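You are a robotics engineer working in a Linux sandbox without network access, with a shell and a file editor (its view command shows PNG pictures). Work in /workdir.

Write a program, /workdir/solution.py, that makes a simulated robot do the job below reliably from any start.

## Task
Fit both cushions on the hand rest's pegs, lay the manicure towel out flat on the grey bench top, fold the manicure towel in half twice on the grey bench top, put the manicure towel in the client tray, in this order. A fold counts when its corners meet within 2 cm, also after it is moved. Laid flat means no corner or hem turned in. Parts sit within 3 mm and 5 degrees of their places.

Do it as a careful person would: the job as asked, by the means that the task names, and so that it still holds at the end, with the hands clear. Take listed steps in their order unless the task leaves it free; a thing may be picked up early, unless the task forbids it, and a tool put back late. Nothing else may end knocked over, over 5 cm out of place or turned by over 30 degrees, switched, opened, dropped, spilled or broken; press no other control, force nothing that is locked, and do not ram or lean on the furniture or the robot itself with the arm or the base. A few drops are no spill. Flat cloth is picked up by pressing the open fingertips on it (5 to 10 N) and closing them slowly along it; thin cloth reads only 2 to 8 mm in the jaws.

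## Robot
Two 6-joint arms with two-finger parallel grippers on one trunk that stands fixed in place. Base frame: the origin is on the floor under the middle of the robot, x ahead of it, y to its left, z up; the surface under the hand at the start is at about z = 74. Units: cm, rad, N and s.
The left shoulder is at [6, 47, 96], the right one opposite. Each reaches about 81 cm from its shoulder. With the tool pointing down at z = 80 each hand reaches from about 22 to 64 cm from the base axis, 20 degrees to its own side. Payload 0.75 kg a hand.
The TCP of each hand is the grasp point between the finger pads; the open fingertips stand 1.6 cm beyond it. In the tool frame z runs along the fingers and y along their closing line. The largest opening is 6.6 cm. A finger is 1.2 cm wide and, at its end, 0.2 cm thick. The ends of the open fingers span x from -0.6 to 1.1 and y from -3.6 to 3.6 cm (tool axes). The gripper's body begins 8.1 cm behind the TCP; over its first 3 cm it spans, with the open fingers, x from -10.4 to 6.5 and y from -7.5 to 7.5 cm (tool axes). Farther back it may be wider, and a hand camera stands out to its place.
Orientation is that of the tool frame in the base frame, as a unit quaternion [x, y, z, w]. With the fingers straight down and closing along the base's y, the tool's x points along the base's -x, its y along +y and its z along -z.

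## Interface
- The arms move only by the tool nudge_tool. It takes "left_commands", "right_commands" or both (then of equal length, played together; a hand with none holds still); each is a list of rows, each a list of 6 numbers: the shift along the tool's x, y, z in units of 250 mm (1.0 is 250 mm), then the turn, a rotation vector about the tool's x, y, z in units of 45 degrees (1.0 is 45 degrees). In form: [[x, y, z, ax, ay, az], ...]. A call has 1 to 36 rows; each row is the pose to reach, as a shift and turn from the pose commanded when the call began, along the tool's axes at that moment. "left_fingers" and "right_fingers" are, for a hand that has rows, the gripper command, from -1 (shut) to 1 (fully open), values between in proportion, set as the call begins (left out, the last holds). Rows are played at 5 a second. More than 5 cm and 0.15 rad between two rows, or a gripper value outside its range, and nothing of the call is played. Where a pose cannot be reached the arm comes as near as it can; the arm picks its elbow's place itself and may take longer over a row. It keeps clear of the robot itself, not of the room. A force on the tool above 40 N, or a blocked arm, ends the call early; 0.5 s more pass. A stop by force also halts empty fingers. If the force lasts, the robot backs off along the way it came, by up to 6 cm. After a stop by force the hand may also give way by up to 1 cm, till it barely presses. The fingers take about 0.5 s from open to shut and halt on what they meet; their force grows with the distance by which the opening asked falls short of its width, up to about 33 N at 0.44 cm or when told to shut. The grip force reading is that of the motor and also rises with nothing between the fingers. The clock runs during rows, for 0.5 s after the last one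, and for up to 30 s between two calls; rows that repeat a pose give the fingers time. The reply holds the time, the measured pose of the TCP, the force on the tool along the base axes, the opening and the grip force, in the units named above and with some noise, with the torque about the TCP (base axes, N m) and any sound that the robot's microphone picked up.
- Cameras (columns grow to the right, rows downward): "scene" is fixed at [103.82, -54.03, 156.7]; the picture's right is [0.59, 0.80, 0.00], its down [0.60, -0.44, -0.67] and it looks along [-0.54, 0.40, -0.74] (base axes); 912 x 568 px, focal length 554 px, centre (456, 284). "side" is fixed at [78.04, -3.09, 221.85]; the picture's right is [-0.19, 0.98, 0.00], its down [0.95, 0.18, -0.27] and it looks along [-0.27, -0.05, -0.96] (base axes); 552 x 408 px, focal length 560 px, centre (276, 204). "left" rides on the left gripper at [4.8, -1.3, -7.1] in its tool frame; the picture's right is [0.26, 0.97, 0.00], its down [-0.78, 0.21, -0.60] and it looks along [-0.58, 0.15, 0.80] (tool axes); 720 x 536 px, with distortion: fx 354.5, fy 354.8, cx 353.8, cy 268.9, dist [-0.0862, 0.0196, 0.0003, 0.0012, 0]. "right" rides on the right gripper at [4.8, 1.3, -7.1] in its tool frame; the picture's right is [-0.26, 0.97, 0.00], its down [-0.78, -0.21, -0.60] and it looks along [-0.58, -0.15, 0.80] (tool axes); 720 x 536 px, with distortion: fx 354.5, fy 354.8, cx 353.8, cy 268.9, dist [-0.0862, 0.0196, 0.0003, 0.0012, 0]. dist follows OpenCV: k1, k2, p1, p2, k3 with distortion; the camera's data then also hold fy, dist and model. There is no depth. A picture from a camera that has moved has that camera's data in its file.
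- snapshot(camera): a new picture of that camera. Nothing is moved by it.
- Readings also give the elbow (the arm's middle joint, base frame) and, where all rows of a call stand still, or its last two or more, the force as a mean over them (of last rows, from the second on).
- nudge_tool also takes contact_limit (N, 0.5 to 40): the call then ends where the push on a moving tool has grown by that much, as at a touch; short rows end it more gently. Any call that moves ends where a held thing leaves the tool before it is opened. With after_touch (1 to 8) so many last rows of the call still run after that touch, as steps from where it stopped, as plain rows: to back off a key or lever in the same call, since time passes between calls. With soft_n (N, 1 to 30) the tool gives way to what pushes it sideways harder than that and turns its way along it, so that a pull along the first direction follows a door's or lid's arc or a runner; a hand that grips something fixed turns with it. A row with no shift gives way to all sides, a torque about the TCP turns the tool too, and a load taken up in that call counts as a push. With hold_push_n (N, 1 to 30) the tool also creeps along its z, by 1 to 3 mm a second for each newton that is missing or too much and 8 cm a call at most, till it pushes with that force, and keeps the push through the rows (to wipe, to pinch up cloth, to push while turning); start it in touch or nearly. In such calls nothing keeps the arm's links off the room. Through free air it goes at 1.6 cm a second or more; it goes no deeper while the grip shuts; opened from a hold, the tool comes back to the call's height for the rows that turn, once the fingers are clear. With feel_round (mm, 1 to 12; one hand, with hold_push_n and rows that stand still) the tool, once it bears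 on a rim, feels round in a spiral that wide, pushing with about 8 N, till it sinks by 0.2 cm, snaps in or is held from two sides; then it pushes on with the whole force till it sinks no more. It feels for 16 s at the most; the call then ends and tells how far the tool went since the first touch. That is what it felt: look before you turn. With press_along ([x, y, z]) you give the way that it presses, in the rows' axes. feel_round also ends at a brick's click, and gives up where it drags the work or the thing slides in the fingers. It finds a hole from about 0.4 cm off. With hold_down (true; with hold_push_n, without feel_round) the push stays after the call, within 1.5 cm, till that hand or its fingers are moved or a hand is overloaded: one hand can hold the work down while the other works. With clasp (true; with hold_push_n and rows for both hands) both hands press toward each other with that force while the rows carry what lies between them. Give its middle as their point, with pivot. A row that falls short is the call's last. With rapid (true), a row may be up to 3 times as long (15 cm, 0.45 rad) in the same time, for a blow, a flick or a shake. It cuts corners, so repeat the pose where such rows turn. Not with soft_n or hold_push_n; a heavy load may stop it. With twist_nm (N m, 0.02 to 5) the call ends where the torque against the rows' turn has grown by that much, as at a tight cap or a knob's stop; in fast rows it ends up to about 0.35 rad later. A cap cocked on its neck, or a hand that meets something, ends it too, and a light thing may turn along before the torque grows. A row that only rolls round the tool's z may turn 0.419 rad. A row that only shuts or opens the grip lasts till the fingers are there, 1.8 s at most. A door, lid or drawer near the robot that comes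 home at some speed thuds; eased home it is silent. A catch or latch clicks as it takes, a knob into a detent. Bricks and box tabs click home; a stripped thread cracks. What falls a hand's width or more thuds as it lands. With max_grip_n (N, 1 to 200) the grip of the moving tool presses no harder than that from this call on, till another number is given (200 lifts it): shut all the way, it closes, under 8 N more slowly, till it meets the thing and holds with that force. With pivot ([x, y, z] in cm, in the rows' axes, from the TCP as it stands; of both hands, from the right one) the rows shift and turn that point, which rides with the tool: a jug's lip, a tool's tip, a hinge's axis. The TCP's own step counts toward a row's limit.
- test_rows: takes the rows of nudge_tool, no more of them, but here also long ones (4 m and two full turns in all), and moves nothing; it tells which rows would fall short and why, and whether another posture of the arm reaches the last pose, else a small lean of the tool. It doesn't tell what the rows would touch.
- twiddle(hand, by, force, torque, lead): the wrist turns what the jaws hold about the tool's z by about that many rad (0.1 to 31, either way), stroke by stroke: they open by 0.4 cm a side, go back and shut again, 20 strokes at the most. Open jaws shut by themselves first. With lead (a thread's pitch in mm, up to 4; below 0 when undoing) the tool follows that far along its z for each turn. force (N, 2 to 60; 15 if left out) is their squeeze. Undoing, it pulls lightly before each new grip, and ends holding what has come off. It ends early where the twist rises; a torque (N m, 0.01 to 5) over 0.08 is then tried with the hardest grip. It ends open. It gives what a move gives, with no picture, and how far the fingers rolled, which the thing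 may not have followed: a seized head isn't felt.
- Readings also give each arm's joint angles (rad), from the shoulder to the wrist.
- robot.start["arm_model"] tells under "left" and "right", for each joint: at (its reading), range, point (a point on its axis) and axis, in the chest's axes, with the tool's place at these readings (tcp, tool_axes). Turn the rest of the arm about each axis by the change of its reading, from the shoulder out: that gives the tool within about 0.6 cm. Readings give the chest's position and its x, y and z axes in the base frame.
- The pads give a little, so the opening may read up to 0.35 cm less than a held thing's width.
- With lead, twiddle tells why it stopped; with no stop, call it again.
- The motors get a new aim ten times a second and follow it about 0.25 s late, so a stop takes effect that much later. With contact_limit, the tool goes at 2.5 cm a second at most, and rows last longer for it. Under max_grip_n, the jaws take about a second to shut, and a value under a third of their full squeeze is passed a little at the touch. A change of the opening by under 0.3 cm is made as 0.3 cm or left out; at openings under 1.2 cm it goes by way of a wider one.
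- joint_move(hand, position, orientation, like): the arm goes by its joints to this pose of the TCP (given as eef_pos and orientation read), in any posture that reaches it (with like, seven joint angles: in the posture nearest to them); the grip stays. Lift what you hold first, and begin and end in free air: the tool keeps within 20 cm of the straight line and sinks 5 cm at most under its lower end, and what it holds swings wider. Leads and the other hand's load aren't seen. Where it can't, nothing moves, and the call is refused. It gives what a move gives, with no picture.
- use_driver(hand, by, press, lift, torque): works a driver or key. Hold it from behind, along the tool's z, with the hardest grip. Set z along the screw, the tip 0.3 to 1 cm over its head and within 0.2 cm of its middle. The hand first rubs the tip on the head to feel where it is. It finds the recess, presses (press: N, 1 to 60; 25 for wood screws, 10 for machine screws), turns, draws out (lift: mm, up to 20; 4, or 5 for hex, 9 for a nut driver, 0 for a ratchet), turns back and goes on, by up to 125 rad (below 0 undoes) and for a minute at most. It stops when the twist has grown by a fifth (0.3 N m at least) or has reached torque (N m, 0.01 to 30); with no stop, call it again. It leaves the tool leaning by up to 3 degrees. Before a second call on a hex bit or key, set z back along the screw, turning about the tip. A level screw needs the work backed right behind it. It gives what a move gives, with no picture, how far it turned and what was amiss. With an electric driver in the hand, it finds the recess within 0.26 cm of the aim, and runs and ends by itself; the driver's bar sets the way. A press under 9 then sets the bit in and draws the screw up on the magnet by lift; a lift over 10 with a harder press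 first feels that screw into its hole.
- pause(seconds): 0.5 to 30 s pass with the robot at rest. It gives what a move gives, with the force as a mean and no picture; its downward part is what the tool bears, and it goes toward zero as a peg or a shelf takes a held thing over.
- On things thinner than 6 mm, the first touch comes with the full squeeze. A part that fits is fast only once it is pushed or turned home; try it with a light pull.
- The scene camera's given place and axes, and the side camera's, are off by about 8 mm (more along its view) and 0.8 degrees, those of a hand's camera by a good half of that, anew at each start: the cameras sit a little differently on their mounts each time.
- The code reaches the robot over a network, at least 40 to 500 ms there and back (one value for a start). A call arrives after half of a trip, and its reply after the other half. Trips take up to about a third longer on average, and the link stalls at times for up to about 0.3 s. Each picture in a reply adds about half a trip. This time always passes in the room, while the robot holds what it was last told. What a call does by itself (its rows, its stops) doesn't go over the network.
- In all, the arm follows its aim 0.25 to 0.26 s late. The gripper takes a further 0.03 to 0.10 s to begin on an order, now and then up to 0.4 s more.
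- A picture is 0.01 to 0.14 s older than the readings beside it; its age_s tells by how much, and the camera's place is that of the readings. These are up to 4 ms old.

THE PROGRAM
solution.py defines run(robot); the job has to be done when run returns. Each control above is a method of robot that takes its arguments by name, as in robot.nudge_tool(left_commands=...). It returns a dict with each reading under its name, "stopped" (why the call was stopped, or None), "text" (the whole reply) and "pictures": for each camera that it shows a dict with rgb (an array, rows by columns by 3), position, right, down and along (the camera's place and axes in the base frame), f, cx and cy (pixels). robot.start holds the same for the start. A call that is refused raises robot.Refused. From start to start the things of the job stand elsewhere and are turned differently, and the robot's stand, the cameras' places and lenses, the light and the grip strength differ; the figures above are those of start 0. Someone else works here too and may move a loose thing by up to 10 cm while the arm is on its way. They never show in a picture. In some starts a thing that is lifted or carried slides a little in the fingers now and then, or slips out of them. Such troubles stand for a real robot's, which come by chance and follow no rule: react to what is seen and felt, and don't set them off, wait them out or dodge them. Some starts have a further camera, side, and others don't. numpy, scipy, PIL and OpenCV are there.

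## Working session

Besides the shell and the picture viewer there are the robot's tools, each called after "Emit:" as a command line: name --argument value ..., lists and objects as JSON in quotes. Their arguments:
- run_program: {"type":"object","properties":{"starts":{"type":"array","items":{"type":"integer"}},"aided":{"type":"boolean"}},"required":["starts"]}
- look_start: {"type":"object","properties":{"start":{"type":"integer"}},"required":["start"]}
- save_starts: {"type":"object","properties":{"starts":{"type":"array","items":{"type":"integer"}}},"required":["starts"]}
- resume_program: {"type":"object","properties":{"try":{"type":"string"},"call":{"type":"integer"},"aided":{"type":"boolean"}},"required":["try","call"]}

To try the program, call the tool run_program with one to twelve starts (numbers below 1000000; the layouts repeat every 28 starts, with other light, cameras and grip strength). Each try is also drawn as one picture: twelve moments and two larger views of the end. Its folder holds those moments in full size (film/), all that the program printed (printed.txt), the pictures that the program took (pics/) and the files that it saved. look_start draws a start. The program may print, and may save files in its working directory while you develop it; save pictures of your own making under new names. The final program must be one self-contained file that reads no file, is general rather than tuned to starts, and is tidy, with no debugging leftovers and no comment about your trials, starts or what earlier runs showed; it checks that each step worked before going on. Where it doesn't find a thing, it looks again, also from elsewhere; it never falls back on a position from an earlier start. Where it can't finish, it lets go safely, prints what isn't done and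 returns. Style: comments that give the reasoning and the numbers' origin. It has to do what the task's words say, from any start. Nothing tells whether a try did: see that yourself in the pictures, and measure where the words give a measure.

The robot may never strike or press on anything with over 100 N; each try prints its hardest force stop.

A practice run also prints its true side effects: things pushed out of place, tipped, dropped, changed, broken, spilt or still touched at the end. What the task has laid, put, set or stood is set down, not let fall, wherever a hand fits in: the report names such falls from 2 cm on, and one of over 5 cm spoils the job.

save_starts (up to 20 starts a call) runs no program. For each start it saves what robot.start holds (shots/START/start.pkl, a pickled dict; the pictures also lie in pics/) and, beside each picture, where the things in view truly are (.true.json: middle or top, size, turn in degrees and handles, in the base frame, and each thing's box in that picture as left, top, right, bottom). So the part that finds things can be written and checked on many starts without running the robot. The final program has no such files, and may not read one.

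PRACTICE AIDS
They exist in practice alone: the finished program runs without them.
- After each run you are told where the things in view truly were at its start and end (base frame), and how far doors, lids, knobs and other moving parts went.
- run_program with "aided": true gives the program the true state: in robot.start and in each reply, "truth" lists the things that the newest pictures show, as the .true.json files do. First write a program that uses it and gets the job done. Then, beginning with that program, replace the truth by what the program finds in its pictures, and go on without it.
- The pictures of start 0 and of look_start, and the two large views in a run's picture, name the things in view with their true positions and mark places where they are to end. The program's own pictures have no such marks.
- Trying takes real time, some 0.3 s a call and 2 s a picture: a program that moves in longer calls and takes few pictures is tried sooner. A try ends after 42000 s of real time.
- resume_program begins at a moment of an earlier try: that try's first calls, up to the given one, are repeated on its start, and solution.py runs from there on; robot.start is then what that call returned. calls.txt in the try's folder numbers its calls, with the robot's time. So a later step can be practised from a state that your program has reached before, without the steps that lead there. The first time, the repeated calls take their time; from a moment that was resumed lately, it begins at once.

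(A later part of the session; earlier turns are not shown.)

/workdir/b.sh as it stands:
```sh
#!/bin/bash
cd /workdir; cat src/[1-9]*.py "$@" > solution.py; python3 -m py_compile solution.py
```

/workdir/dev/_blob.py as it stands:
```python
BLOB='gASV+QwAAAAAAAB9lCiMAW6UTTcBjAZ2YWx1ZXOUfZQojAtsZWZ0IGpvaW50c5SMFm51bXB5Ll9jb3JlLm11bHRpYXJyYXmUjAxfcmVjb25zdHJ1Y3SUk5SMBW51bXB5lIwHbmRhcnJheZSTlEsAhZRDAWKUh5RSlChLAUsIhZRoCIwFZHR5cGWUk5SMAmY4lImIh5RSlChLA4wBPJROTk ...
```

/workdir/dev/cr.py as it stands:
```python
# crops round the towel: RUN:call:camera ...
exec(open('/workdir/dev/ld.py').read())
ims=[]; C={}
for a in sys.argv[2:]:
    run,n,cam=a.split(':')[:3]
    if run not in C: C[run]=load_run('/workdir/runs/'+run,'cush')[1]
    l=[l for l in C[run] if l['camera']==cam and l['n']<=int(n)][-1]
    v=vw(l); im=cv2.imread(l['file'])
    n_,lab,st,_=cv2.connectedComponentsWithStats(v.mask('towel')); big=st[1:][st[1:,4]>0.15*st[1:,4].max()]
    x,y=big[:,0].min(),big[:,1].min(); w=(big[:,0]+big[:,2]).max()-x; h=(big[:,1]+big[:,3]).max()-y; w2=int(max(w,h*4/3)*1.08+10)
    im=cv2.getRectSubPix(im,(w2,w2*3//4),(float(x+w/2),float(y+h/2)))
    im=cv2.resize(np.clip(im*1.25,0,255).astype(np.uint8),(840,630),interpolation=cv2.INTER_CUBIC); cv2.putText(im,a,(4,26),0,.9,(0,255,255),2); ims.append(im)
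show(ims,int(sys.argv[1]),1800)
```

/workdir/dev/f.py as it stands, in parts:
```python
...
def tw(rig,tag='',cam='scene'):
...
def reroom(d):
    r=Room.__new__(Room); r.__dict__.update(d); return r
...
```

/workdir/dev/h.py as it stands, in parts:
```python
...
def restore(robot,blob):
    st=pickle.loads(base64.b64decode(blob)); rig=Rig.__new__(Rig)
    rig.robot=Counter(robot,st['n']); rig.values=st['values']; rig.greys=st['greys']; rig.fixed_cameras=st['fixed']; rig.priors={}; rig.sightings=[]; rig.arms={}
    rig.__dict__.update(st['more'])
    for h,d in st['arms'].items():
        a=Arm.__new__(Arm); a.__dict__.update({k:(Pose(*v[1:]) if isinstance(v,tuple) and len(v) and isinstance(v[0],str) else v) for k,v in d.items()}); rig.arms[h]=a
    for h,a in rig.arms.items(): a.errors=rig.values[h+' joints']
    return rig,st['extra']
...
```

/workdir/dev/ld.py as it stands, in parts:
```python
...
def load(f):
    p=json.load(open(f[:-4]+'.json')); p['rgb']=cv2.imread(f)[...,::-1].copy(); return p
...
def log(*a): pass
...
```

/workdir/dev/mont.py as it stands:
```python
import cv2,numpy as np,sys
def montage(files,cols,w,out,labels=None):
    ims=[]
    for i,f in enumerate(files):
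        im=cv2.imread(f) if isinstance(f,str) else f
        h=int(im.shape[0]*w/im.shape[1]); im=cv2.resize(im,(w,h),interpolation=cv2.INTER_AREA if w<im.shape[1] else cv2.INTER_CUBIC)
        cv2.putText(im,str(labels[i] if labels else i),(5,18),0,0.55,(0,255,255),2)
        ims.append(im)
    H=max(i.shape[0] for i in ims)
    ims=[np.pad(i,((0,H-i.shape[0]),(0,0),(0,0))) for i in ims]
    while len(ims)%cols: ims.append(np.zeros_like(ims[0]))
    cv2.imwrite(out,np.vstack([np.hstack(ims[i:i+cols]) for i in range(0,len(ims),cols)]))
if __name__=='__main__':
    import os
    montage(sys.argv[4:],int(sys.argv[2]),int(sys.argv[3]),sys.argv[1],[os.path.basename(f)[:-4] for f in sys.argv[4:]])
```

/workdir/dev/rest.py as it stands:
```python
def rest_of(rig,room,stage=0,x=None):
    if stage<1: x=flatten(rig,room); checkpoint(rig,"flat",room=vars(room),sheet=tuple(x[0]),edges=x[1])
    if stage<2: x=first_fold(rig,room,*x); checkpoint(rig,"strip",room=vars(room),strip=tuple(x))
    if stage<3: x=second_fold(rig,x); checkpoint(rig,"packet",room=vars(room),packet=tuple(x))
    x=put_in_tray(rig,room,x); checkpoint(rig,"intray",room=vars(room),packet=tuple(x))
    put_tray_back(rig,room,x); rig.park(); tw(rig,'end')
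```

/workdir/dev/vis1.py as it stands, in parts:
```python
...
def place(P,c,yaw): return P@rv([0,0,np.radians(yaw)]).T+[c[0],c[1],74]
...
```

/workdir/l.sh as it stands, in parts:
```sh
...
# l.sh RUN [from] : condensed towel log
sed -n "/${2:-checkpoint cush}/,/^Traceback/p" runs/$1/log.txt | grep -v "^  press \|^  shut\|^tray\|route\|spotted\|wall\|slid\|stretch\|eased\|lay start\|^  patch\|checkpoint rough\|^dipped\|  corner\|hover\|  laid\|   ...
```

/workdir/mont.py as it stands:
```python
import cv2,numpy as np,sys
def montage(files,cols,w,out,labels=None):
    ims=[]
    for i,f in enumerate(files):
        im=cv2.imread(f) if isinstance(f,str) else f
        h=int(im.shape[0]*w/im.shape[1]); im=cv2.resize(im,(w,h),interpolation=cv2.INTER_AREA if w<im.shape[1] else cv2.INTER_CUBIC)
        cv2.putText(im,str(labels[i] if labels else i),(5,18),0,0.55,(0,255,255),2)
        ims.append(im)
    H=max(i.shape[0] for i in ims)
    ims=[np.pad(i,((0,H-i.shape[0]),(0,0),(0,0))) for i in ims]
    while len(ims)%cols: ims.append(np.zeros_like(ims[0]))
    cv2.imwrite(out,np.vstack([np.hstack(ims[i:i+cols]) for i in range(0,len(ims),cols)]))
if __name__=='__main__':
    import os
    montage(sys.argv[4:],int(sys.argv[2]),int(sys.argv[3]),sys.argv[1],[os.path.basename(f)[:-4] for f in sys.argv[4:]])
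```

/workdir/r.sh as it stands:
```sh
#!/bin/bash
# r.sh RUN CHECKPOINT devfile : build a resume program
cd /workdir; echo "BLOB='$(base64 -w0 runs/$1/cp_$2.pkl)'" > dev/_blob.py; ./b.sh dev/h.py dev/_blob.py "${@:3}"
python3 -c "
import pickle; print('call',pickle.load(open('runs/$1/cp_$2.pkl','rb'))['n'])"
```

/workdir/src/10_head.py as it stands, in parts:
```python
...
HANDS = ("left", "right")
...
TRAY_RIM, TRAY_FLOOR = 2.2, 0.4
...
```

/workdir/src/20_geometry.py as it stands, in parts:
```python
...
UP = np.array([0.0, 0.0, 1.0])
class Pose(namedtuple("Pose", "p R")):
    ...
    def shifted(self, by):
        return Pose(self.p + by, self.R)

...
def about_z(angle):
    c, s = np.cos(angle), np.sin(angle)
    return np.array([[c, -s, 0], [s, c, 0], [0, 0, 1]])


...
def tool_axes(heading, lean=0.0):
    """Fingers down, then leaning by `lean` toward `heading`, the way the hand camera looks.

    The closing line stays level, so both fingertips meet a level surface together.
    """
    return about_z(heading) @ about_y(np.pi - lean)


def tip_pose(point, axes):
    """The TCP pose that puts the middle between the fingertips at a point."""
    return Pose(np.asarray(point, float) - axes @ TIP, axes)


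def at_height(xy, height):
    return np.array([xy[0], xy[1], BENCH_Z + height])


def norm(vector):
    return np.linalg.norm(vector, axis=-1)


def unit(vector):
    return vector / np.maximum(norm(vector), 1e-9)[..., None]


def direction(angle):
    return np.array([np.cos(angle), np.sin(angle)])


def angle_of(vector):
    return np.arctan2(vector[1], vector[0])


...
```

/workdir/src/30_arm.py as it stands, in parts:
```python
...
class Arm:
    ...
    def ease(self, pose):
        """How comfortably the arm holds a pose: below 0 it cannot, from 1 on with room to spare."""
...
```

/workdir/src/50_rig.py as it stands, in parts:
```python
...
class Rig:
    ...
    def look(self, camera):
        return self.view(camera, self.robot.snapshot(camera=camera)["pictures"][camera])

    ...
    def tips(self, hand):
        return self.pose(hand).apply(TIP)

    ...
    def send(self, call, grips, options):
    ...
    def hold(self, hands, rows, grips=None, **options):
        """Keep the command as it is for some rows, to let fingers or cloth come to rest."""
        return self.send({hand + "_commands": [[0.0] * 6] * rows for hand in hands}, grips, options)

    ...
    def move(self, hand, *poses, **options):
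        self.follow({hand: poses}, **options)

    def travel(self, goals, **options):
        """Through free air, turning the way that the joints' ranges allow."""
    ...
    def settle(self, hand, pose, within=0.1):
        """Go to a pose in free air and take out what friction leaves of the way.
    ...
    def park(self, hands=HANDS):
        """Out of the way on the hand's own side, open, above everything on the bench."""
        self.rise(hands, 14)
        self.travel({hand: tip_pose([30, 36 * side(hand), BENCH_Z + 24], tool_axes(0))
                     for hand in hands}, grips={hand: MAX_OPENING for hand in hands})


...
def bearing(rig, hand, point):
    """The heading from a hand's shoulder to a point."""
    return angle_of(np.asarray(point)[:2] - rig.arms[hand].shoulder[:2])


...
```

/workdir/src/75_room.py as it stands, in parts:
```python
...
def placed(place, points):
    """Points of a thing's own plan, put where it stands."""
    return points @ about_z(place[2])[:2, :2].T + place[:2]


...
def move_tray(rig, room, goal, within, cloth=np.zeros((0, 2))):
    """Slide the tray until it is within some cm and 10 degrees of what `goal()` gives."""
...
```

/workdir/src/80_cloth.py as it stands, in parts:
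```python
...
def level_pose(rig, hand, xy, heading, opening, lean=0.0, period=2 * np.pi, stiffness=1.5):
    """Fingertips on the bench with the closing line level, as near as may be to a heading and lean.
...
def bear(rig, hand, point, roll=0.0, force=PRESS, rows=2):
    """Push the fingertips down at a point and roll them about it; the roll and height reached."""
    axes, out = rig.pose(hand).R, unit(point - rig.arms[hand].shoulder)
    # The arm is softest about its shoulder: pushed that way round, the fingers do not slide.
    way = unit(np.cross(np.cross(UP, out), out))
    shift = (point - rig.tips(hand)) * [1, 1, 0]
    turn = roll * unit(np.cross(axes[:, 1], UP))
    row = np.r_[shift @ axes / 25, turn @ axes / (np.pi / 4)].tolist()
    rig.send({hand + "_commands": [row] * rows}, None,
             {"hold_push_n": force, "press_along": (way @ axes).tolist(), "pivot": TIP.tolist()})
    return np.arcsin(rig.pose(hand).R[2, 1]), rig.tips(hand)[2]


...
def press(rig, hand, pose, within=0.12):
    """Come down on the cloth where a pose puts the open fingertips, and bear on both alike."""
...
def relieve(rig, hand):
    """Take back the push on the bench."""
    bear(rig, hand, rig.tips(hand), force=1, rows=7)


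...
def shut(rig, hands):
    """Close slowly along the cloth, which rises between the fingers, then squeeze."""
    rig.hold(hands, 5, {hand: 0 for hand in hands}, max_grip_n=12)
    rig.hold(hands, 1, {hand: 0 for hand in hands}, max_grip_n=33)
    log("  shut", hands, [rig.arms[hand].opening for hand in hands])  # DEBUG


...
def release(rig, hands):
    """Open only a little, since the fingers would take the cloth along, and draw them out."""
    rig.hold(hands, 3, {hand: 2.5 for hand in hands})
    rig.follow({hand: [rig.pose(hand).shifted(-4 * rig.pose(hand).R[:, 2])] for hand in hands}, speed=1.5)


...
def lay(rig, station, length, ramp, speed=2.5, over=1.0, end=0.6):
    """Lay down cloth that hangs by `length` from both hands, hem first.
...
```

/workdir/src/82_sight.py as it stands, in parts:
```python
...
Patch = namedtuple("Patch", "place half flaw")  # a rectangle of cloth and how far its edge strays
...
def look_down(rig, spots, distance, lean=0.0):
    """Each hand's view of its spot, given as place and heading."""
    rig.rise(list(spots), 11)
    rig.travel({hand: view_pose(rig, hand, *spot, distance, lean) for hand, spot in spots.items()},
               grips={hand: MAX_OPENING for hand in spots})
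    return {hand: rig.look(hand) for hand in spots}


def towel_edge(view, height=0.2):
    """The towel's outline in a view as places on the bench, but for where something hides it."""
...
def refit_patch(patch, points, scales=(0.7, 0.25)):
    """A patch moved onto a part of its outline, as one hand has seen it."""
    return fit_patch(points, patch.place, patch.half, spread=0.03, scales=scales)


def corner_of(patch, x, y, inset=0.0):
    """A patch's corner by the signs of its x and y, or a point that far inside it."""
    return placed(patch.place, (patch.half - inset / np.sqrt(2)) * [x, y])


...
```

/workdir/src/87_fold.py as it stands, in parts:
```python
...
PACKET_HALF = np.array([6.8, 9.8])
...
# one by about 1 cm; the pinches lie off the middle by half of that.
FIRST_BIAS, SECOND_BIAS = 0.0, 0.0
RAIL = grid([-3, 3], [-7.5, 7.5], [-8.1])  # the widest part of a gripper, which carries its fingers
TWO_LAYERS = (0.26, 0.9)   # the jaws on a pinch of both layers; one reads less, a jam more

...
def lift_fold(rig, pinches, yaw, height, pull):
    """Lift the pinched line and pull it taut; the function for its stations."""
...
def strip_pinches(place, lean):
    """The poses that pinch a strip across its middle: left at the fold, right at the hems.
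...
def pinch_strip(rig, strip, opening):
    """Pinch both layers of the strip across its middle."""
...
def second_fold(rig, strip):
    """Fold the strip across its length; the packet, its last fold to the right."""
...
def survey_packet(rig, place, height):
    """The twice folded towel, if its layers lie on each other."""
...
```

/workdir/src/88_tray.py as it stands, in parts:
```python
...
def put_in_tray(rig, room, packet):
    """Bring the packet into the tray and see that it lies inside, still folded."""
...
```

```bash
cd /workdir; python3 - <<'E'
p='src/87_fold.py'; s=open(p).read()
s=s.replace("FIRST_BIAS, SECOND_BIAS = 0.0, 0.0","FIRST_BIAS, SECOND_BIAS = 0.0, 0.1").replace("TWO_LAYERS = (0.26, 0.9)","TWO_LAYERS = (0.1, 1.5)")
open(p,'w').write(s)
E
sed -n 1,40p dev/ld.py; cat > dev/k2.py <<'E'
def peek(rig,tag,place,h=0.5):
    try: return survey_packet(rig,place,h)
    except Failed as e: log('peek',e); return _LAST[0]
def slide(rig,hand,shift,force=3,rows=6):
    axes,out=rig.pose(hand).R,unit(rig.tips(hand)-rig.arms[hand].shoulder)
    way=unit(np.cross(np.cross(UP,out),out))
    sh=np.outer(np.minimum(np.arange(1,rows+2)/rows,1),np.r_[shift,0])
    rig.send({hand+'_commands':np.c_[sh@axes/25,0*sh].tolist()},None,{'hold_push_n':force,'press_along':(way@axes).tolist()})
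def square(rig,packet,hand,floor=0.0,o=5.5,steps=(2.4,0.9,0.9,0.9)):
    inward=packet.place[2]+np.pi/4+np.pi
    view=look_down(rig,{hand:(corner_of(packet,1,1,5),bearing(rig,hand,packet.place))},24)[hand]
    packet=refit_patch(packet,towel_edge(view,0.3+floor),scales=(4,2,0.7,0.25))
    xy=corner_of(packet,1,1,o/2-2.2)
    pose=level_pose(rig,hand,xy,inward,o,period=np.pi,stiffness=5).shifted(floor*UP)
    rig.travel({hand:pose.shifted(5*UP)},grips={hand:o})
    press(rig,hand,pose,0.3); relieve(rig,hand); log('at',rig.tips(hand),xy); rig.look(hand)
    for s in steps:
        slide(rig,hand,s*direction(inward)); log('at',rig.tips(hand),(rig.tips(hand)[:2]-xy)@direction(inward)); tw(rig,'pushed'); rig.look(hand)
    rig.move(hand,rig.pose(hand).shifted(np.r_[-1.2*direction(inward),0.6]),rig.pose(hand).shifted(np.r_[-2*direction(inward),5]),speed=1); tw(rig,'squared')
    return packet
@guarded
def run(robot):
    rig,x=restore(robot,BLOB); room=reroom(x['room']); strip=Patch(*x['strip'])
    packet=second_fold(rig,strip)
    rig.park(['right']); packet=square(rig,packet,'left'); rig.park(['left'])
    packet=peek(rig,'',packet.place)
    packet=put_in_tray(rig,room,packet)
    packet=square(rig,packet,'right',TRAY_FLOOR)
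    peek(rig,'',packet.place,0.9)
E
./r.sh 079_start10 strip dev/f.py dev/rest.py dev/k2.py
```

```text
import sys,pickle,glob,json,os,time
for _f in sorted(glob.glob('/workdir/src/[1-9]*.py')): exec(compile(open(_f).read(),_f,'exec'))
np.set_printoptions(precision=2,suppress=True,linewidth=200)
from mont import montage
def load(f):
    p=json.load(open(f[:-4]+'.json')); p['rgb']=cv2.imread(f)[...,::-1].copy(); return p
def start(s): return pickle.load(open(f'/workdir/shots/{s}/start.pkl','rb'))
def truth(s):
    T=[]
    for f in glob.glob(f'/workdir/shots/{s}/pics/*.true.json'):
        for t in json.load(open(f))['things']:
            t.pop('box',None)
            if t not in T: T.append(t)
    return T
def bgr(v,g=1): return np.clip(v.rgb*g,0,255).astype(np.uint8)[...,::-1].copy()
def dots(im,u,c,r=1):
    for x in np.atleast_2d(u): 
        if np.all(abs(x)<1e4): cv2.circle(im,tuple(np.round(x).astype(int)),r,c,-1)

def load_run(run,cp='cal'):
    st=pickle.load(open(f'{run}/cp_{cp}.pkl','rb')); rig=Rig.__new__(Rig)
    rig.values=st['values']; rig.greys=st['greys']; rig.fixed_cameras=st['fixed']; rig.priors={}; rig.sightings=[]; rig.arms={}
    rig.__dict__.update(st['more'])
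    for h,d in st['arms'].items():
        a=Arm.__new__(Arm); a.__dict__.update({k:(Pose(*v[1:]) if isinstance(v,tuple) and len(v) and isinstance(v[0],str) else v) for k,v in d.items()}); rig.arms[h]=a
    for h,a in rig.arms.items(): a.errors=rig.values[h+' joints']
    L=pickle.load(open(f'{run}/looks.pkl','rb'))
    fs=sorted((f for f in glob.glob(f'{run}/pics/*.png') if '/000_' not in f),key=lambda f:int(os.path.basename(f).split('_')[0]))
    for l,f in zip(L,fs[-len(L):]): l['file']=f
    return rig,L
def log(*a): pass
def draw(im,view,shape,pose,c):
    for part in shape:
        h=cv2.convexHull((lambda l:(l[:,:2]/np.maximum(l[:,2:],.5)))((view.pose.inverse()@pose).apply(part)).astype(np.float32))[:,0]
        h=np.concatenate([np.linspace(a,b,12) for a,b in zip(h,np.roll(h,-1,0))])
        u=view.distort(h)*view.focal+view.centre
        cv2.polylines(im,[np.round(u*8).astype(np.int32)],True,c,1,cv2.LINE_AA,3)

def vw(l):
    v=View(l['camera'],load(l['file']),l['grey']); v.pose=Pose(*l['pose'])
call 311
```

Emit:
resume_program --try "079_start10" --call 311 --aided true

```text
start 10: the program ran to its end; ended at 664 s after 137 calls; force stops 0; side effects: none; picture: runs/082_start10/film.png
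truly, at the start (base frame, cm): cushion middle [33.8, 27.3, 75.8], turned -94.0 degrees; cushion middle [39.4, 15.3, 75.8], turned 106.0 degrees; manicure towel middle [40.9, -7.5, 75.9], its own corners [[38.9, -1.0, 74.2], [31.4, -12.8, 75.7], [49.2, -8.7, 74.1], [38.9, -0.5, 75.6]], 25% lying open; grey bench top top [53.0, -5.0, 74.0], turned -90.0 degrees; tray top [51.6, -31.2, 74.4], turned -94.0 degrees; hand rest middle [49.0, 29.5, 77.1], turned -90.0 degrees
truly, at the end (base frame, cm): cushion middle [49.5, 33.8, 80.8], turned 88.0 degrees; cushion middle [49.2, 24.9, 80.8], turned 88.0 degrees; manicure towel middle [49.7, -43.9, 75.2], its own corners [[45.7, -35.3, 74.5], [45.1, -35.0, 74.5], [43.9, -35.0, 74.5], [44.1, -35.3, 74.5]], 23% lying open; grey bench top top [53.0, -5.0, 74.0], turned -90.0 degrees; tray top [49.9, -43.5, 74.4], turned -119.0 degrees; hand rest middle [49.4, 29.3, 77.1], turned -92.0 degrees; client tray middle [49.9, -43.5, 75.1], turned -119.0 degrees
```

```bash
cd /workdir; sed 's/np.float64//g' runs/082_start10/log.txt | cut -c1-190; cat dev/top.py; sed -i "s/load_run('\/workdir\/runs\/'+run,'cush')/load_run('\/workdir\/runs\/'+run,'cush' if os.path.exists('\/workdir\/runs\/'+run+'\/cp_cush.pkl') else None)/" dev/top.py dev/cr.py; python3 - <<'E'
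p='/workdir/dev/ld.py'; s=open(p).read()
s=s.replace("st=pickle.load(open(f'{run}/cp_{cp}.pkl','rb'));","st=pickle.load(open(f'{run}/cp_{cp}.pkl' if cp else (glob.glob(f'{run}/cp_*.pkl')+[f for f in glob.glob('/workdir/runs/*_'+run.split('_')[-1]+'/cp_cush.pkl')][-1:])[0],'rb'));")
open(p,'w').write(s)
E
```

```text
  ease 0.21 [(0.568303967612251), (0.35326934268226484)]
  press left [0.01 0.07 0.64] level -0.0 roll -0.2 head -181 lean 20
  press right [0.12 0.05 0.45] level 0.4 roll 0.3 head -1 lean 10
  hover 0.40
  shut ('left', 'right') [0.38, 0.35]
  pinched n342 t508 w247 jaws 0.38 0.35 | (46.8 -21.2 0.2) (49.0 11.7 0.1) (48.8 12.0 0.1) (46.6 -21.2 0.1) open 0.45 top 3.0 D 0.22 0.36 32.97 33.27 33.26 32.99
  hanging n346 t515 w310 jaws 0.32 0.35 | (47.2 -3.9 6.9) (48.0 -1.1 7.7) (47.1 -3.7 6.3) (46.8 -4.1 6.0) open 0.07 top 26.0 D 1.00 3.09 3.02 0.58 0.64 3.65
  lay start n350 t521 w359 jaws 0.30 0.35 | (46.3 13.5 0.4) (47.5 15.6 2.9) (46.5 13.6 1.2) (46.3 13.7 0.2) open 0.07 top 19.7 D 0.28 2.81 3.48 1.02 0.83 3.51
  laid n353 t526 w405 jaws 0.30 0.37 | (45.0 2.8 0.2) (45.3 3.9 0.1) (44.5 4.4 0.1) (43.6 4.2 0.2) open 0.25 top 2.6 D 1.98 0.94 1.14 0.93 1.68 1.73
  patch [39.03 -5.36] 1.1 [14.13 20.  ] 570 [-1.03 -0.26  0.01  0.21  0.34] flaw 0.70
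packet n361 t543 w437 jaws 6.54 6.59 | (45.8 3.1 0.2) (46.2 4.2 0.1) (45.4 4.8 0.1) (44.6 4.7 0.3) open 0.26 top 2.3 D 2.00 1.00 1.17 0.83 1.75 1.69
  patch [39.5  -5.42] 0.4 [14.16 20.01] 511 [-0.45 -0.07  0.08  1.46  1.63] flaw 1.55
  press left [ 0.09 -0.02  0.43] level 0.8 roll 0.4 head -119 lean 15
at [46.16  4.26 74.46] [46.12  4.24]
at [45.51  3.48 74.48] 0.9702055483275651
pushed n375 t565 w478 jaws 5.46 6.59 | (45.8 3.1 0.3) (45.9 4.1 0.1) (44.7 4.6 0.2) (44.6 4.6 0.1) open 0.26 top 2.3 D 1.93 1.30 1.02 0.14 1.86 1.39
at [45.43  3.32 74.48] 1.1430933240199963
pushed n378 t568 w491 jaws 5.46 6.59 | (45.7 3.1 0.4) (45.8 4.1 0.1) (44.6 4.6 0.2) (44.4 4.6 0.1) open 0.25 top 2.3 D 2.01 1.30 1.05 0.22 1.87 1.49
at [44.51  2.4  74.48] 2.444267752504687
pushed n381 t570 w506 jaws 5.46 6.59 | (45.4 3.0 0.6) (44.9 3.9 0.7) (43.6 4.0 0.3) (43.7 4.3 0.1) open 0.25 top 2.6 D 2.20 1.36 1.03 0.37 2.08 1.40
at [43.91  1.78 74.47] 3.3074862035323562
pushed n384 t572 w523 jaws 5.46 6.59 | (44.8 2.6 0.7) (44.2 3.5 0.9) (42.9 3.4 0.4) (43.1 3.8 0.1) open 0.26 top 2.7 D 2.17 1.40 1.10 0.54 2.08 1.39
squared n387 t574 w536 jaws 5.46 6.59 | (44.1 2.3 0.2) (44.4 3.3 0.1) (43.1 3.7 0.1) (42.5 3.5 0.1) open 0.26 top 2.3 D 2.00 1.36 1.05 0.63 1.72 1.91
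  patch [38.24 -6.98] 6.7 [14.12 19.93] 562 [-0.92 -0.27  0.02  0.22  0.25] flaw 0.66
packet n392 t584 w550 jaws 6.54 6.59 | (44.1 2.3 0.2) (44.4 3.3 0.1) (43.1 3.7 0.1) (42.5 3.5 0.1) open 0.26 top 2.3 D 2.00 1.36 1.05 0.63 1.72 1.91
tray [ 49.25 -43.7    2.63] 92 [0.02 0.1 ]
  patch [38.21 -6.92] 7.1 [14.13 19.93] 632 [-0.62 -0.23 -0.01  0.27  0.43] flaw 0.45
  press right [0.   0.15 0.2 ] level -0.0 roll -0.3 head 52 lean 0
  shut ['right'] [0.32]
apex n407 t611 w650 jaws 6.54 0.32 | (43.7 2.1 0.2) (43.5 2.6 0.3) (42.6 3.3 0.2) (42.1 3.1 0.1) open 0.23 top 3.1 D 1.89 1.14 0.55 0.55 1.63 1.50
  draw [ 53.08 -52.74] yaw -2.215071669439323 1.8942507877652808
drawn n411 t620 w715 jaws 6.54 2.51 | (43.7 -33.1 0.6) (44.3 -33.4 0.8) (43.2 -33.6 0.8) (43.1 -33.9 0.6) open 0.23 top 5.0 D 1.00 1.12 0.70 0.37 0.73 1.32
  patch [ 48.77 -43.75] 64.9 [13.25 19.06] 525 [-1.14 -0.68  0.01  0.27  0.36] flaw 1.00
packet n415 t624 w726 jaws 6.54 6.59 | (43.7 -33.1 0.6) (44.3 -33.4 0.8) (43.2 -33.6 0.8) (43.1 -33.9 0.6) open 0.23 top 4.1 D 1.00 1.12 0.70 0.37 0.73 1.32
tray [ 49.24 -43.72   2.63] 93 [0.04 0.08]
  inside [-4.39 -3.4  -3.92 -3.59]
  patch [ 48.86 -43.86] 68.7 [13.26 19.07] 771 [-1.47 -0.76  0.12  0.97  1.17] flaw 1.31
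  rocked 1.9 1.6
  press right [0.18 0.02 0.26] level 1.6 roll 1.2 head -70 lean 0
at [ 42.64 -34.68  74.72] [ 42.61 -34.72]
at [ 43.1  -35.89  74.67] 1.2720749731658714
pushed n432 t648 w842 jaws 6.54 5.52 | (44.6 -33.6 0.5) (45.2 -34.0 0.6) (43.8 -33.8 0.6) (43.8 -34.1 0.6) open 0.23 top 3.9 D 0.95 1.41 0.73 0.30 0.83 1.40
at [ 43.36 -36.74  74.69] 2.1625121310765163
pushed n435 t650 w862 jaws 6.54 5.50 | (45.1 -34.2 0.5) (45.7 -34.7 0.6) (44.3 -34.4 0.6) (44.1 -34.7 0.6) open 0.23 top 3.6 D 1.12 1.43 0.79 0.36 0.83 1.60
at [ 43.64 -37.67  74.68] 3.123961284380527
pushed n438 t652 w881 jaws 6.54 5.50 | (45.4 -35.0 0.5) (46.0 -35.6 0.6) (44.6 -35.3 0.6) (44.4 -35.6 0.6) open 0.22 top 3.5 D 1.17 1.43 0.85 0.36 0.86 1.60
at [ 43.94 -38.52  74.7 ] 4.0273845454004835
pushed n441 t654 w900 jaws 6.54 5.50 | (45.9 -35.8 0.5) (46.4 -36.5 0.6) (45.0 -36.1 0.6) (44.9 -36.4 0.6) open 0.22 top 3.5 D 1.17 1.46 0.87 0.32 0.95 1.50
squared n444 t657 w915 jaws 6.54 5.50 | (45.7 -35.3 0.5) (45.1 -35.0 0.5) (43.9 -35.0 0.5) (44.1 -35.3 0.5) open 0.23 top 3.5 D 1.60 1.20 0.67 0.36 1.82 1.04
  patch [ 49.11 -44.49] 64.2 [13.17 18.59] 532 [-0.78 -0.42 -0.01  0.46  0.73] flaw 0.72
packet n448 t664 w928 jaws 6.54 6.59 | (45.7 -35.3 0.5) (45.1 -35.0 0.5) (43.9 -35.0 0.5) (44.1 -35.3 0.5) open 0.23 top 3.5 D 1.60 1.20 0.67 0.36 1.82 1.04
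# rectified views of all scene (or given cameras) looks of a run between call numbers
exec(open('/workdir/dev/ld.py').read())
run,cams,a,b=sys.argv[1],sys.argv[2].split(','),int(sys.argv[3]),int(sys.argv[4]); cols=int(sys.argv[5]) if len(sys.argv)>5 else 5
rig,L=load_run('/workdir/runs/'+run,'cush'); ims=[]
for l in L:
    if l['camera'] in cams and a<=l['n']<=b:
        im=cv2.imread(l['file'])
        if l['camera'] in('scene','side'):
            v=vw(l); n,lab,st,_=cv2.connectedComponentsWithStats(v.mask('towel'))
            if n>1:
                x,y,w,h,_=st[1+st[1:,4].argmax()]; w2=int(max(w,h*4/3)*1.2+30)
                im=cv2.getRectSubPix(im,(w2,w2*3//4),(float(x+w/2),float(y+h/2)))
        im=cv2.resize(np.clip(im*1.25,0,255).astype(np.uint8),(480,360),interpolation=cv2.INTER_CUBIC); cv2.putText(im,'%d %s'%(l['n'],l['camera']),(4,22),0,.8,(0,255,255),2); ims.append(im)
show(ims,cols,1750)
```

```bash
cd /workdir; python3 dev/top.py 082_start10 left,right 355 450 5
```

```text
(no output)
```

View /workdir/v/a.png

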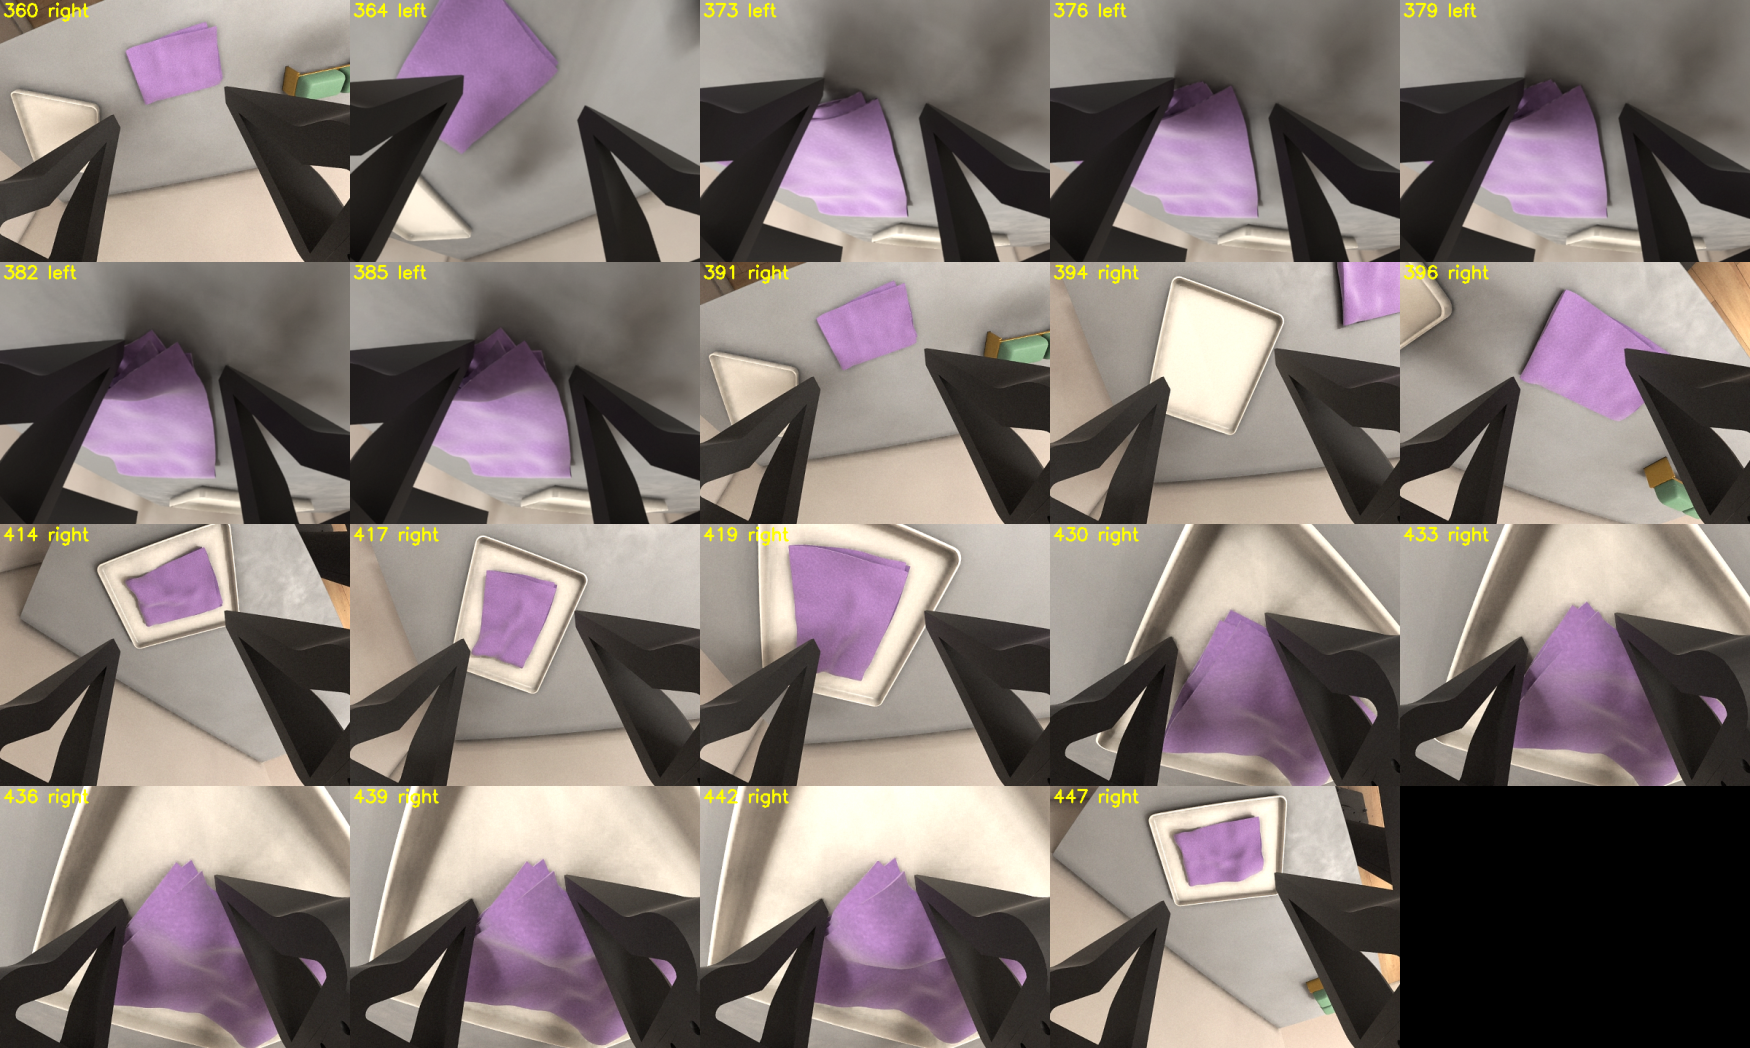

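```bash
cd /workdir; cp -r src old/src_082; grep -n "def about_\|def tool_axes" -A4 src/20_geometry.py; cat > dev/k3.py <<'E'
def about_x(a): return Rotation.from_rotvec([a,0,0]).as_matrix()
def peek(rig,tag,place,h=0.5):
    try: return survey_packet(rig,place,h)
    except Failed as e: log('peek',e); return _LAST[0]
def second_fold(rig, strip):
    pinch_strip(rig, strip, 5.3); tw(rig, "  pinched")
    upright = strip_pinches(strip.place, np.radians(-3))
    station = lift_fold(rig, upright, strip.place[2] + np.pi / 2, 24, pull=0.5)
    end = strip.place[:2] - [0, 10.5]
    lay(rig, lambda distance, height: station(end + [0, distance], height, np.pi / 2, tilt=20),
        18.25, ramp=11, over=0.3, end=1.0)
    log('tilts',[np.degrees(np.arcsin(rig.pose(h).R[1,2])) for h in HANDS],[rig.tips(h) for h in HANDS])
    release(rig, ['left']); rig.move('left',rig.pose('left').shifted([0,9,9]),speed=2); tw(rig,'left off')
    for t,d in ((-10,1),(-45,2)):
        rig.move('right',station(end-[0,d],1.0,np.pi/2,tilt=t)['right'],speed=1); log(np.degrees(np.arcsin(rig.pose('right').R[1,2])),rig.tips('right')); tw(rig,'tilted')
    release(rig,['right']); tw(rig,'released')
    rig.park(["left"])
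    return survey_packet(rig, np.r_[end + [0, PACKET_HALF[1] - 3], 0], 0.5)
def fold_pose(xy,h,yaw,tilt):
    return tip_pose(at_height(xy,h), about_z(yaw)@about_x(tilt)@tool_axes(0))
@guarded
def run(robot):
    rig,x=restore(robot,BLOB); room=reroom(x['room']); strip=Patch(*x['strip'])
    packet=second_fold(rig,strip)
    room.tray_aside[2]=np.radians(-65); move_tray(rig,room,lambda:room.tray_aside,3.0)
    yaw=packet.place[2]; out=direction(yaw-np.pi/2); T=np.radians(30)
    view=look_down(rig,{'right':(placed(packet.place,np.array([0,-6])),yaw)},26)['right']
    packet=refit_patch(packet,towel_edge(view,0.8),scales=(4,2,0.7,0.25))
    xy=placed(packet.place,np.array([0,1.3-packet.half[1]]))
    p=fold_pose(xy,1.15,yaw,T)
    rig.travel({'right':p.shifted(-5*p.R[:,2])},grips={'right':4.0},max_grip_n=33)
    rig.settle('right',p.shifted(-2*p.R[:,2]),0.2); rig.move('right',p,speed=0.5); log(rig.tips('right')); rig.look('right')
    shut(rig,['right']); tw(rig,'gripped'); rig.look('right')
    tray=room.tray; start=rig.tips('right')[:2]
    trailing=angle_of(start-tray[:2])
    for _ in range(4):
        end=tray[:2]-8.6*direction(trailing)
        length,axle,poses=norm(end-start),start-13*out,[]
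        for gone in np.linspace(0,length,int(length/2)):
            q=start+gone*unit(end-start); trailing=angle_of(axle-q); axle=q+13*direction(trailing)
            poses.append(fold_pose(q,min(1.3+0.35*gone,4.6,1.5+0.75*(length-gone)),trailing-np.pi/2,T))
    log('draw',end,np.degrees(trailing),np.degrees(tray[2]),min(rig.arms['right'].ease(p) for p in poses))
    n=len(poses)
    for part in (poses[:4],poses[4:n*2//3],poses[n*2//3:]): rig.move('right',*part,speed=2); tw(rig,'drawing')
    release(rig,['right']); tw(rig,'drawn')
    peek(rig,'',np.r_[tray[:2],trailing-np.pi/2],0.9)
E
./r.sh 079_start10 strip dev/f.py dev/rest.py dev/k3.py
```

```text
34:def about_y(angle):
35-    c, s = np.cos(angle), np.sin(angle)
36-    return np.array([[c, 0, s], [0, 1, 0], [-s, 0, c]])
37-
38-
39:def about_z(angle):
40-    c, s = np.cos(angle), np.sin(angle)
41-    return np.array([[c, -s, 0], [s, c, 0], [0, 0, 1]])
42-
43-
--
54:def tool_axes(heading, lean=0.0):
55-    """Fingers down, then leaning by `lean` toward `heading`, the way the hand camera looks.
56-
57-    The closing line stays level, so both fingertips meet a level surface together.
58-    """
call 311
```

```bash
cd /workdir; python3 - <<'E'
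import pickle,numpy as np
np.set_printoptions(precision=2,suppress=True)
for run,a,b in (('082_start10',341,356),('079_start4',440,475)):
  for l in pickle.load(open(f'runs/{run}/looks.pkl','rb')):
    if a<=l['n']<=b and l['camera']=='scene':
        print(run,l['n'],*[(h,l['hands'][h][0],l['hands'][h][1][:,2]) for h in('left','right')])
E
```

```text
082_start10 342 ('left', array([32.95, -3.61, 75.98]), array([ 0.36, -0.01, -0.93])) ('right', array([45.23, -3.54, 77.  ]), array([ 0.2 ,  0.01, -0.98]))
082_start10 346 ('left', array([33.37, -3.21, 99.82]), array([ 0.12, -0.16, -0.98])) ('right', array([45.73, -4.11, 99.81]), array([-0.04,  0.36, -0.93]))
082_start10 350 ('left', array([33.19, 11.48, 93.86]), array([ 0.12,  0.62, -0.77])) ('right', array([45.59, 11.22, 93.53]), array([-0.06,  0.84, -0.54]))
082_start10 353 ('left', array([ 33.44, -13.36,  76.38]), array([ 0.13, -0.58, -0.81])) ('right', array([ 45.55, -14.97,  76.61]), array([-0.05,  0.63, -0.77]))
079_start4 450 ('left', array([32.64, -4.32, 75.85]), array([ 0.27, -0.02, -0.96])) ('right', array([44.54, -4.32, 76.74]), array([ 0.12,  0.02, -0.99]))
079_start4 454 ('left', array([32.76, -3.91, 99.43]), array([ 0.12, -0.15, -0.98])) ('right', array([44.88, -4.6 , 99.65]), array([-0.06,  0.31, -0.95]))
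079_start4 458 ('left', array([32.64, 10.77, 94.15]), array([ 0.13,  0.62, -0.78])) ('right', array([44.87, 10.38, 93.66]), array([-0.05,  0.81, -0.58]))
079_start4 461 ('left', array([ 32.91, -14.14,  76.4 ]), array([ 0.13, -0.63, -0.77])) ('right', array([ 44.97, -15.82,  76.43]), array([-0.05,  0.63, -0.78]))
079_start4 469 ('left', array([30.23, 36.07, 99.95]), array([ 0.01, -0.03, -1.  ])) ('right', array([ 33.32,  -6.  , 105.31]), array([ 0.04,  0.03, -1.  ]))
```

```bash
cd /workdir; python3 - <<'E'
s=open('dev/k3.py').read()
a=s.index('def second_fold'); b=s.index('def fold_pose')
s=s[:a]+s[b:]
old=s[s.index("    room.tray_aside[2]"):s.index("    tray=room.tray; start")]
new='''    yaw=packet.place[2]; out=direction(yaw-np.pi/2); T=np.radians(30)
    view=look_down(rig,{'right':(placed(packet.place,np.array([0,-6])),yaw)},26)['right']
    packet=refit_patch(packet,towel_edge(view,0.8),scales=(4,2,0.7,0.25))
    xy=placed(packet.place,np.array([0,0.9-packet.half[1]]))
    p=fold_pose(xy,0.95,yaw,0.08)
    rig.travel({'right':p.shifted(-5*p.R[:,2])},grips={'right':4.0},max_grip_n=33)
    rig.settle('right',p.shifted(-2*p.R[:,2]),0.2); rig.move('right',p,speed=0.5); log(rig.tips('right')); rig.look('right')
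    rig.hold(['right'],3,{'right':0},max_grip_n=33); tw(rig,'gripped'); rig.look('right')
    rig.move('right',fold_pose(xy+1.0*out,2.0,yaw,0.5),fold_pose(xy+2*out,3.5,yaw,1.1),speed=1); tw(rig,'tilted'); rig.look('right')
    q=fold_pose(xy+3*out,1.4,yaw,0.75); rig.move('right',q,speed=1); tw(rig,'down'); rig.look('right')
    release(rig,['right']); tw(rig,'released')
    room.tray_aside[2]=np.radians(-65); move_tray(rig,room,lambda:room.tray_aside,3.0)
    view=look_down(rig,{'right':(placed(packet.place,np.array([0,-9])),yaw)},26)['right']
    packet=refit_patch(packet,towel_edge(view,0.8),scales=(4,2,0.7,0.25))
    xy=placed(packet.place,np.array([0,1.4-packet.half[1]]))
    p=fold_pose(xy,1.15,yaw,T)
    rig.travel({'right':p.shifted(-5*p.R[:,2])},grips={'right':3.6},max_grip_n=33)
    rig.settle('right',p.shifted(-2*p.R[:,2]),0.2); rig.move('right',p,speed=0.5); log(rig.tips('right')); rig.look('right')
    rig.hold(['right'],3,{'right':0},max_grip_n=33); tw(rig,'gripped'); rig.look('right')
'''
s=s.replace(old,new); open('dev/k3.py','w').write(s)
E
./r.sh 079_start10 strip dev/f.py dev/rest.py dev/k3.py
```

```text
call 311
```

Emit:
resume_program --try "079_start10" --call 311 --aided true

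```text
start 10: the program ran to its end; ended at 621 s after 109 calls; force stops 0; side effects: none; picture: runs/083_start10/film.png
truly, at the start (base frame, cm): cushion middle [33.8, 27.3, 75.8], turned -94.0 degrees; cushion middle [39.4, 15.3, 75.8], turned 106.0 degrees; manicure towel middle [40.9, -7.5, 75.9], its own corners [[38.9, -1.0, 74.2], [31.4, -12.8, 75.7], [49.2, -8.7, 74.1], [38.9, -0.5, 75.6]], 25% lying open; grey bench top top [53.0, -5.0, 74.0], turned -90.0 degrees; tray top [51.6, -31.2, 74.4], turned -94.0 degrees; hand rest middle [49.0, 29.5, 77.1], turned -90.0 degrees
truly, at the end (base frame, cm): cushion middle [49.5, 33.8, 80.8], turned 88.0 degrees; cushion middle [49.2, 24.9, 80.8], turned 88.0 degrees; manicure towel middle [49.4, -43.8, 74.8], its own corners [[53.0, -32.8, 74.7], [51.8, -32.9, 74.9], [51.3, -32.8, 74.7], [52.6, -32.6, 74.8]], 27% lying open; grey bench top top [53.0, -5.0, 74.0], turned -90.0 degrees; tray top [49.5, -44.7, 74.4], turned -153.0 degrees; hand rest middle [49.4, 29.3, 77.1], turned -92.0 degrees; client tray middle [49.5, -44.7, 75.1], turned -153.0 degrees
```

```bash
cd /workdir; sed 's/np.float64//g' runs/083_start10/log.txt | cut -c1-190; python3 dev/top.py 083_start10 left,right 350 450 5
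```

```text
  ease 0.21 [(0.568303967612251), (0.35326934268226484)]
  press left [ 0.08 -0.    0.63] level 0.5 roll 0.4 head -181 lean 20
  press right [0.05 0.04 0.46] level 0.5 roll 0.7 head -1 lean 10
  hover 0.37
  shut ('left', 'right') [0.43, 0.32]
  pinched n337 t504 w269 jaws 0.43 0.32 | (46.2 -21.6 0.2) (46.2 14.3 0.1) (45.9 14.6 0.1) (46.0 -21.7 0.1) open 0.46 top 2.5 D 0.24 0.42 35.90 36.30 36.20 36.00
  hanging n341 t512 w328 jaws 0.35 0.30 | (46.4 -3.8 5.8) (46.4 -1.7 6.5) (45.6 -3.7 5.6) (46.1 -3.8 5.5) open 0.06 top 25.4 D 0.42 2.33 2.21 0.52 0.83 2.35
  lay start n345 t518 w376 jaws 0.34 0.30 | (46.1 13.0 0.3) (46.3 14.6 1.9) (44.7 12.9 0.3) (45.9 13.0 0.1) open 0.06 top 19.6 D 0.28 2.83 2.27 1.22 1.40 2.44
  laid n348 t523 w423 jaws 0.34 0.32 | (44.4 3.2 0.5) (42.7 4.3 1.7) (42.2 3.0 0.3) (43.7 3.8 0.5) open 0.25 top 2.7 D 0.92 1.97 2.35 1.71 2.22 1.64
  patch [38.24 -5.75] 5.2 [14.24 19.87] 566 [-0.31 -0.22  0.01  0.21  0.3 ] flaw 0.29
packet n356 t540 w458 jaws 6.58 6.56 | (45.2 3.3 0.5) (43.6 4.7 1.7) (43.0 3.4 0.3) (44.6 4.1 0.5) open 0.27 top 2.7 D 1.00 2.00 2.44 1.76 2.21 1.67
  patch [38.06 -5.7 ] 6.0 [14.22 19.87] 597 [-0.31 -0.29 -0.05  0.38  0.59] flaw 0.56
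[ 38.94 -14.71  74.98]
gripped n364 t549 w483 jaws 6.58 0.42 | (45.2 3.2 0.6) (43.7 4.2 1.6) (43.1 3.2 0.3) (44.7 3.9 0.5) open 0.26 top 3.5 D 0.87 1.75 2.06 1.76 2.12 1.52
tilted n367 t552 w513 jaws 6.58 0.38 | (45.2 1.5 0.5) (43.6 2.2 1.6) (43.0 1.4 0.3) (44.6 2.1 0.5) open 0.25 top 5.4 D 0.85 1.64 2.06 1.76 2.21 1.49
down n370 t554 w530 jaws 6.58 0.38 | (45.2 1.4 0.5) (43.7 2.0 1.6) (43.1 1.4 0.3) (44.7 2.1 0.5) open 0.27 top 3.1 D 0.86 1.55 1.95 1.76 2.11 1.49
released n374 t557 w541 jaws 6.58 2.48 | (45.2 1.4 0.5) (43.7 2.1 1.6) (43.1 1.4 0.3) (44.7 2.1 0.5) open 0.27 top 2.6 D 0.86 1.59 1.99 1.76 2.11 1.49
tray [ 49.51 -44.28   2.64] 92 [0.02 0.1 ]
  route 1.921362108477277 (array([-11.2,  11. ]), (8.561387227707476)) [-0.51 -0.72 -0.63]
  spotted [ 51.   -46.     2.72]
  wall 0.27
  slid [0.29 0.22 0.17] [-0.06 -0.37  1.18] 0.5
tray [ 46.51 -43.92   2.21] 89 [0.05 0.08]
  route 2.5118480068378743 (array([ -5.6, -11. ]), (0.7874493596106159)) [ 2.49 -1.08 -0.21]
  spotted [ 46.  -43.    2.2]
  wall 0.27
  slid [-0.2   0.36 -0.16] [0.68 0.53 0.75] 0.27
tray [ 48.77 -44.93   2.03] 90 [0.07 0.09]
  patch [37.94 -8.22] 7.4 [14.21 19.88] 569 [-0.36 -0.25 -0.02  0.28  0.51] flaw 0.43
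[ 39.02 -16.77  75.19]
gripped n406 t606 w627 jaws 6.58 0.42 | (45.2 1.5 0.6) (43.7 2.2 1.6) (43.1 1.4 0.3) (44.7 2.1 0.6) open 0.26 top 3.0 D 0.78 1.64 1.93 1.77 2.12 1.42
draw [ 51.42 -53.12] 107.8951181474732 116.32492345519518 1.0172965401033092
drawing n409 t608 w642 jaws 6.58 0.42 | (45.3 -4.0 0.5) (43.8 -3.5 1.6) (43.2 -4.2 0.3) (44.7 -3.4 0.5) open 0.26 top 4.3 D 0.85 1.59 1.93 1.71 2.12 1.42
drawing n411 t611 w663 jaws 6.58 0.42 | (49.1 -19.7 0.6) (47.5 -19.4 1.5) (47.0 -20.2 0.3) (48.4 -19.2 0.5) open 0.25 top 6.4 D 0.87 1.53 1.86 1.73 2.18 1.36
drawing n413 t614 w685 jaws 6.58 0.42 | (53.0 -32.8 0.7) (51.8 -33.0 0.9) (51.3 -32.8 0.7) (52.7 -32.7 0.7) open 0.26 top 3.5 D 0.32 0.57 1.23 1.40 1.70 0.97
drawn n416 t617 w695 jaws 6.58 2.51 | (53.0 -32.8 0.7) (51.8 -32.9 0.9) (51.3 -32.8 0.7) (52.6 -32.6 0.8) open 0.27 top 2.9 D 0.46 0.55 1.22 1.32 1.70 0.86
  patch [ 48.48 -44.58] 20.3 [14.21 19.99] 559 [-0.35 -0.27  0.02  0.25  0.42] flaw 0.35
packet n420 t621 w703 jaws 6.58 6.58 | (53.0 -32.8 0.7) (51.8 -32.9 0.9) (51.3 -32.8 0.7) (52.6 -32.6 0.8) open 0.27 top 2.9 D 0.46 0.55 1.22 1.32 1.70 0.86
```

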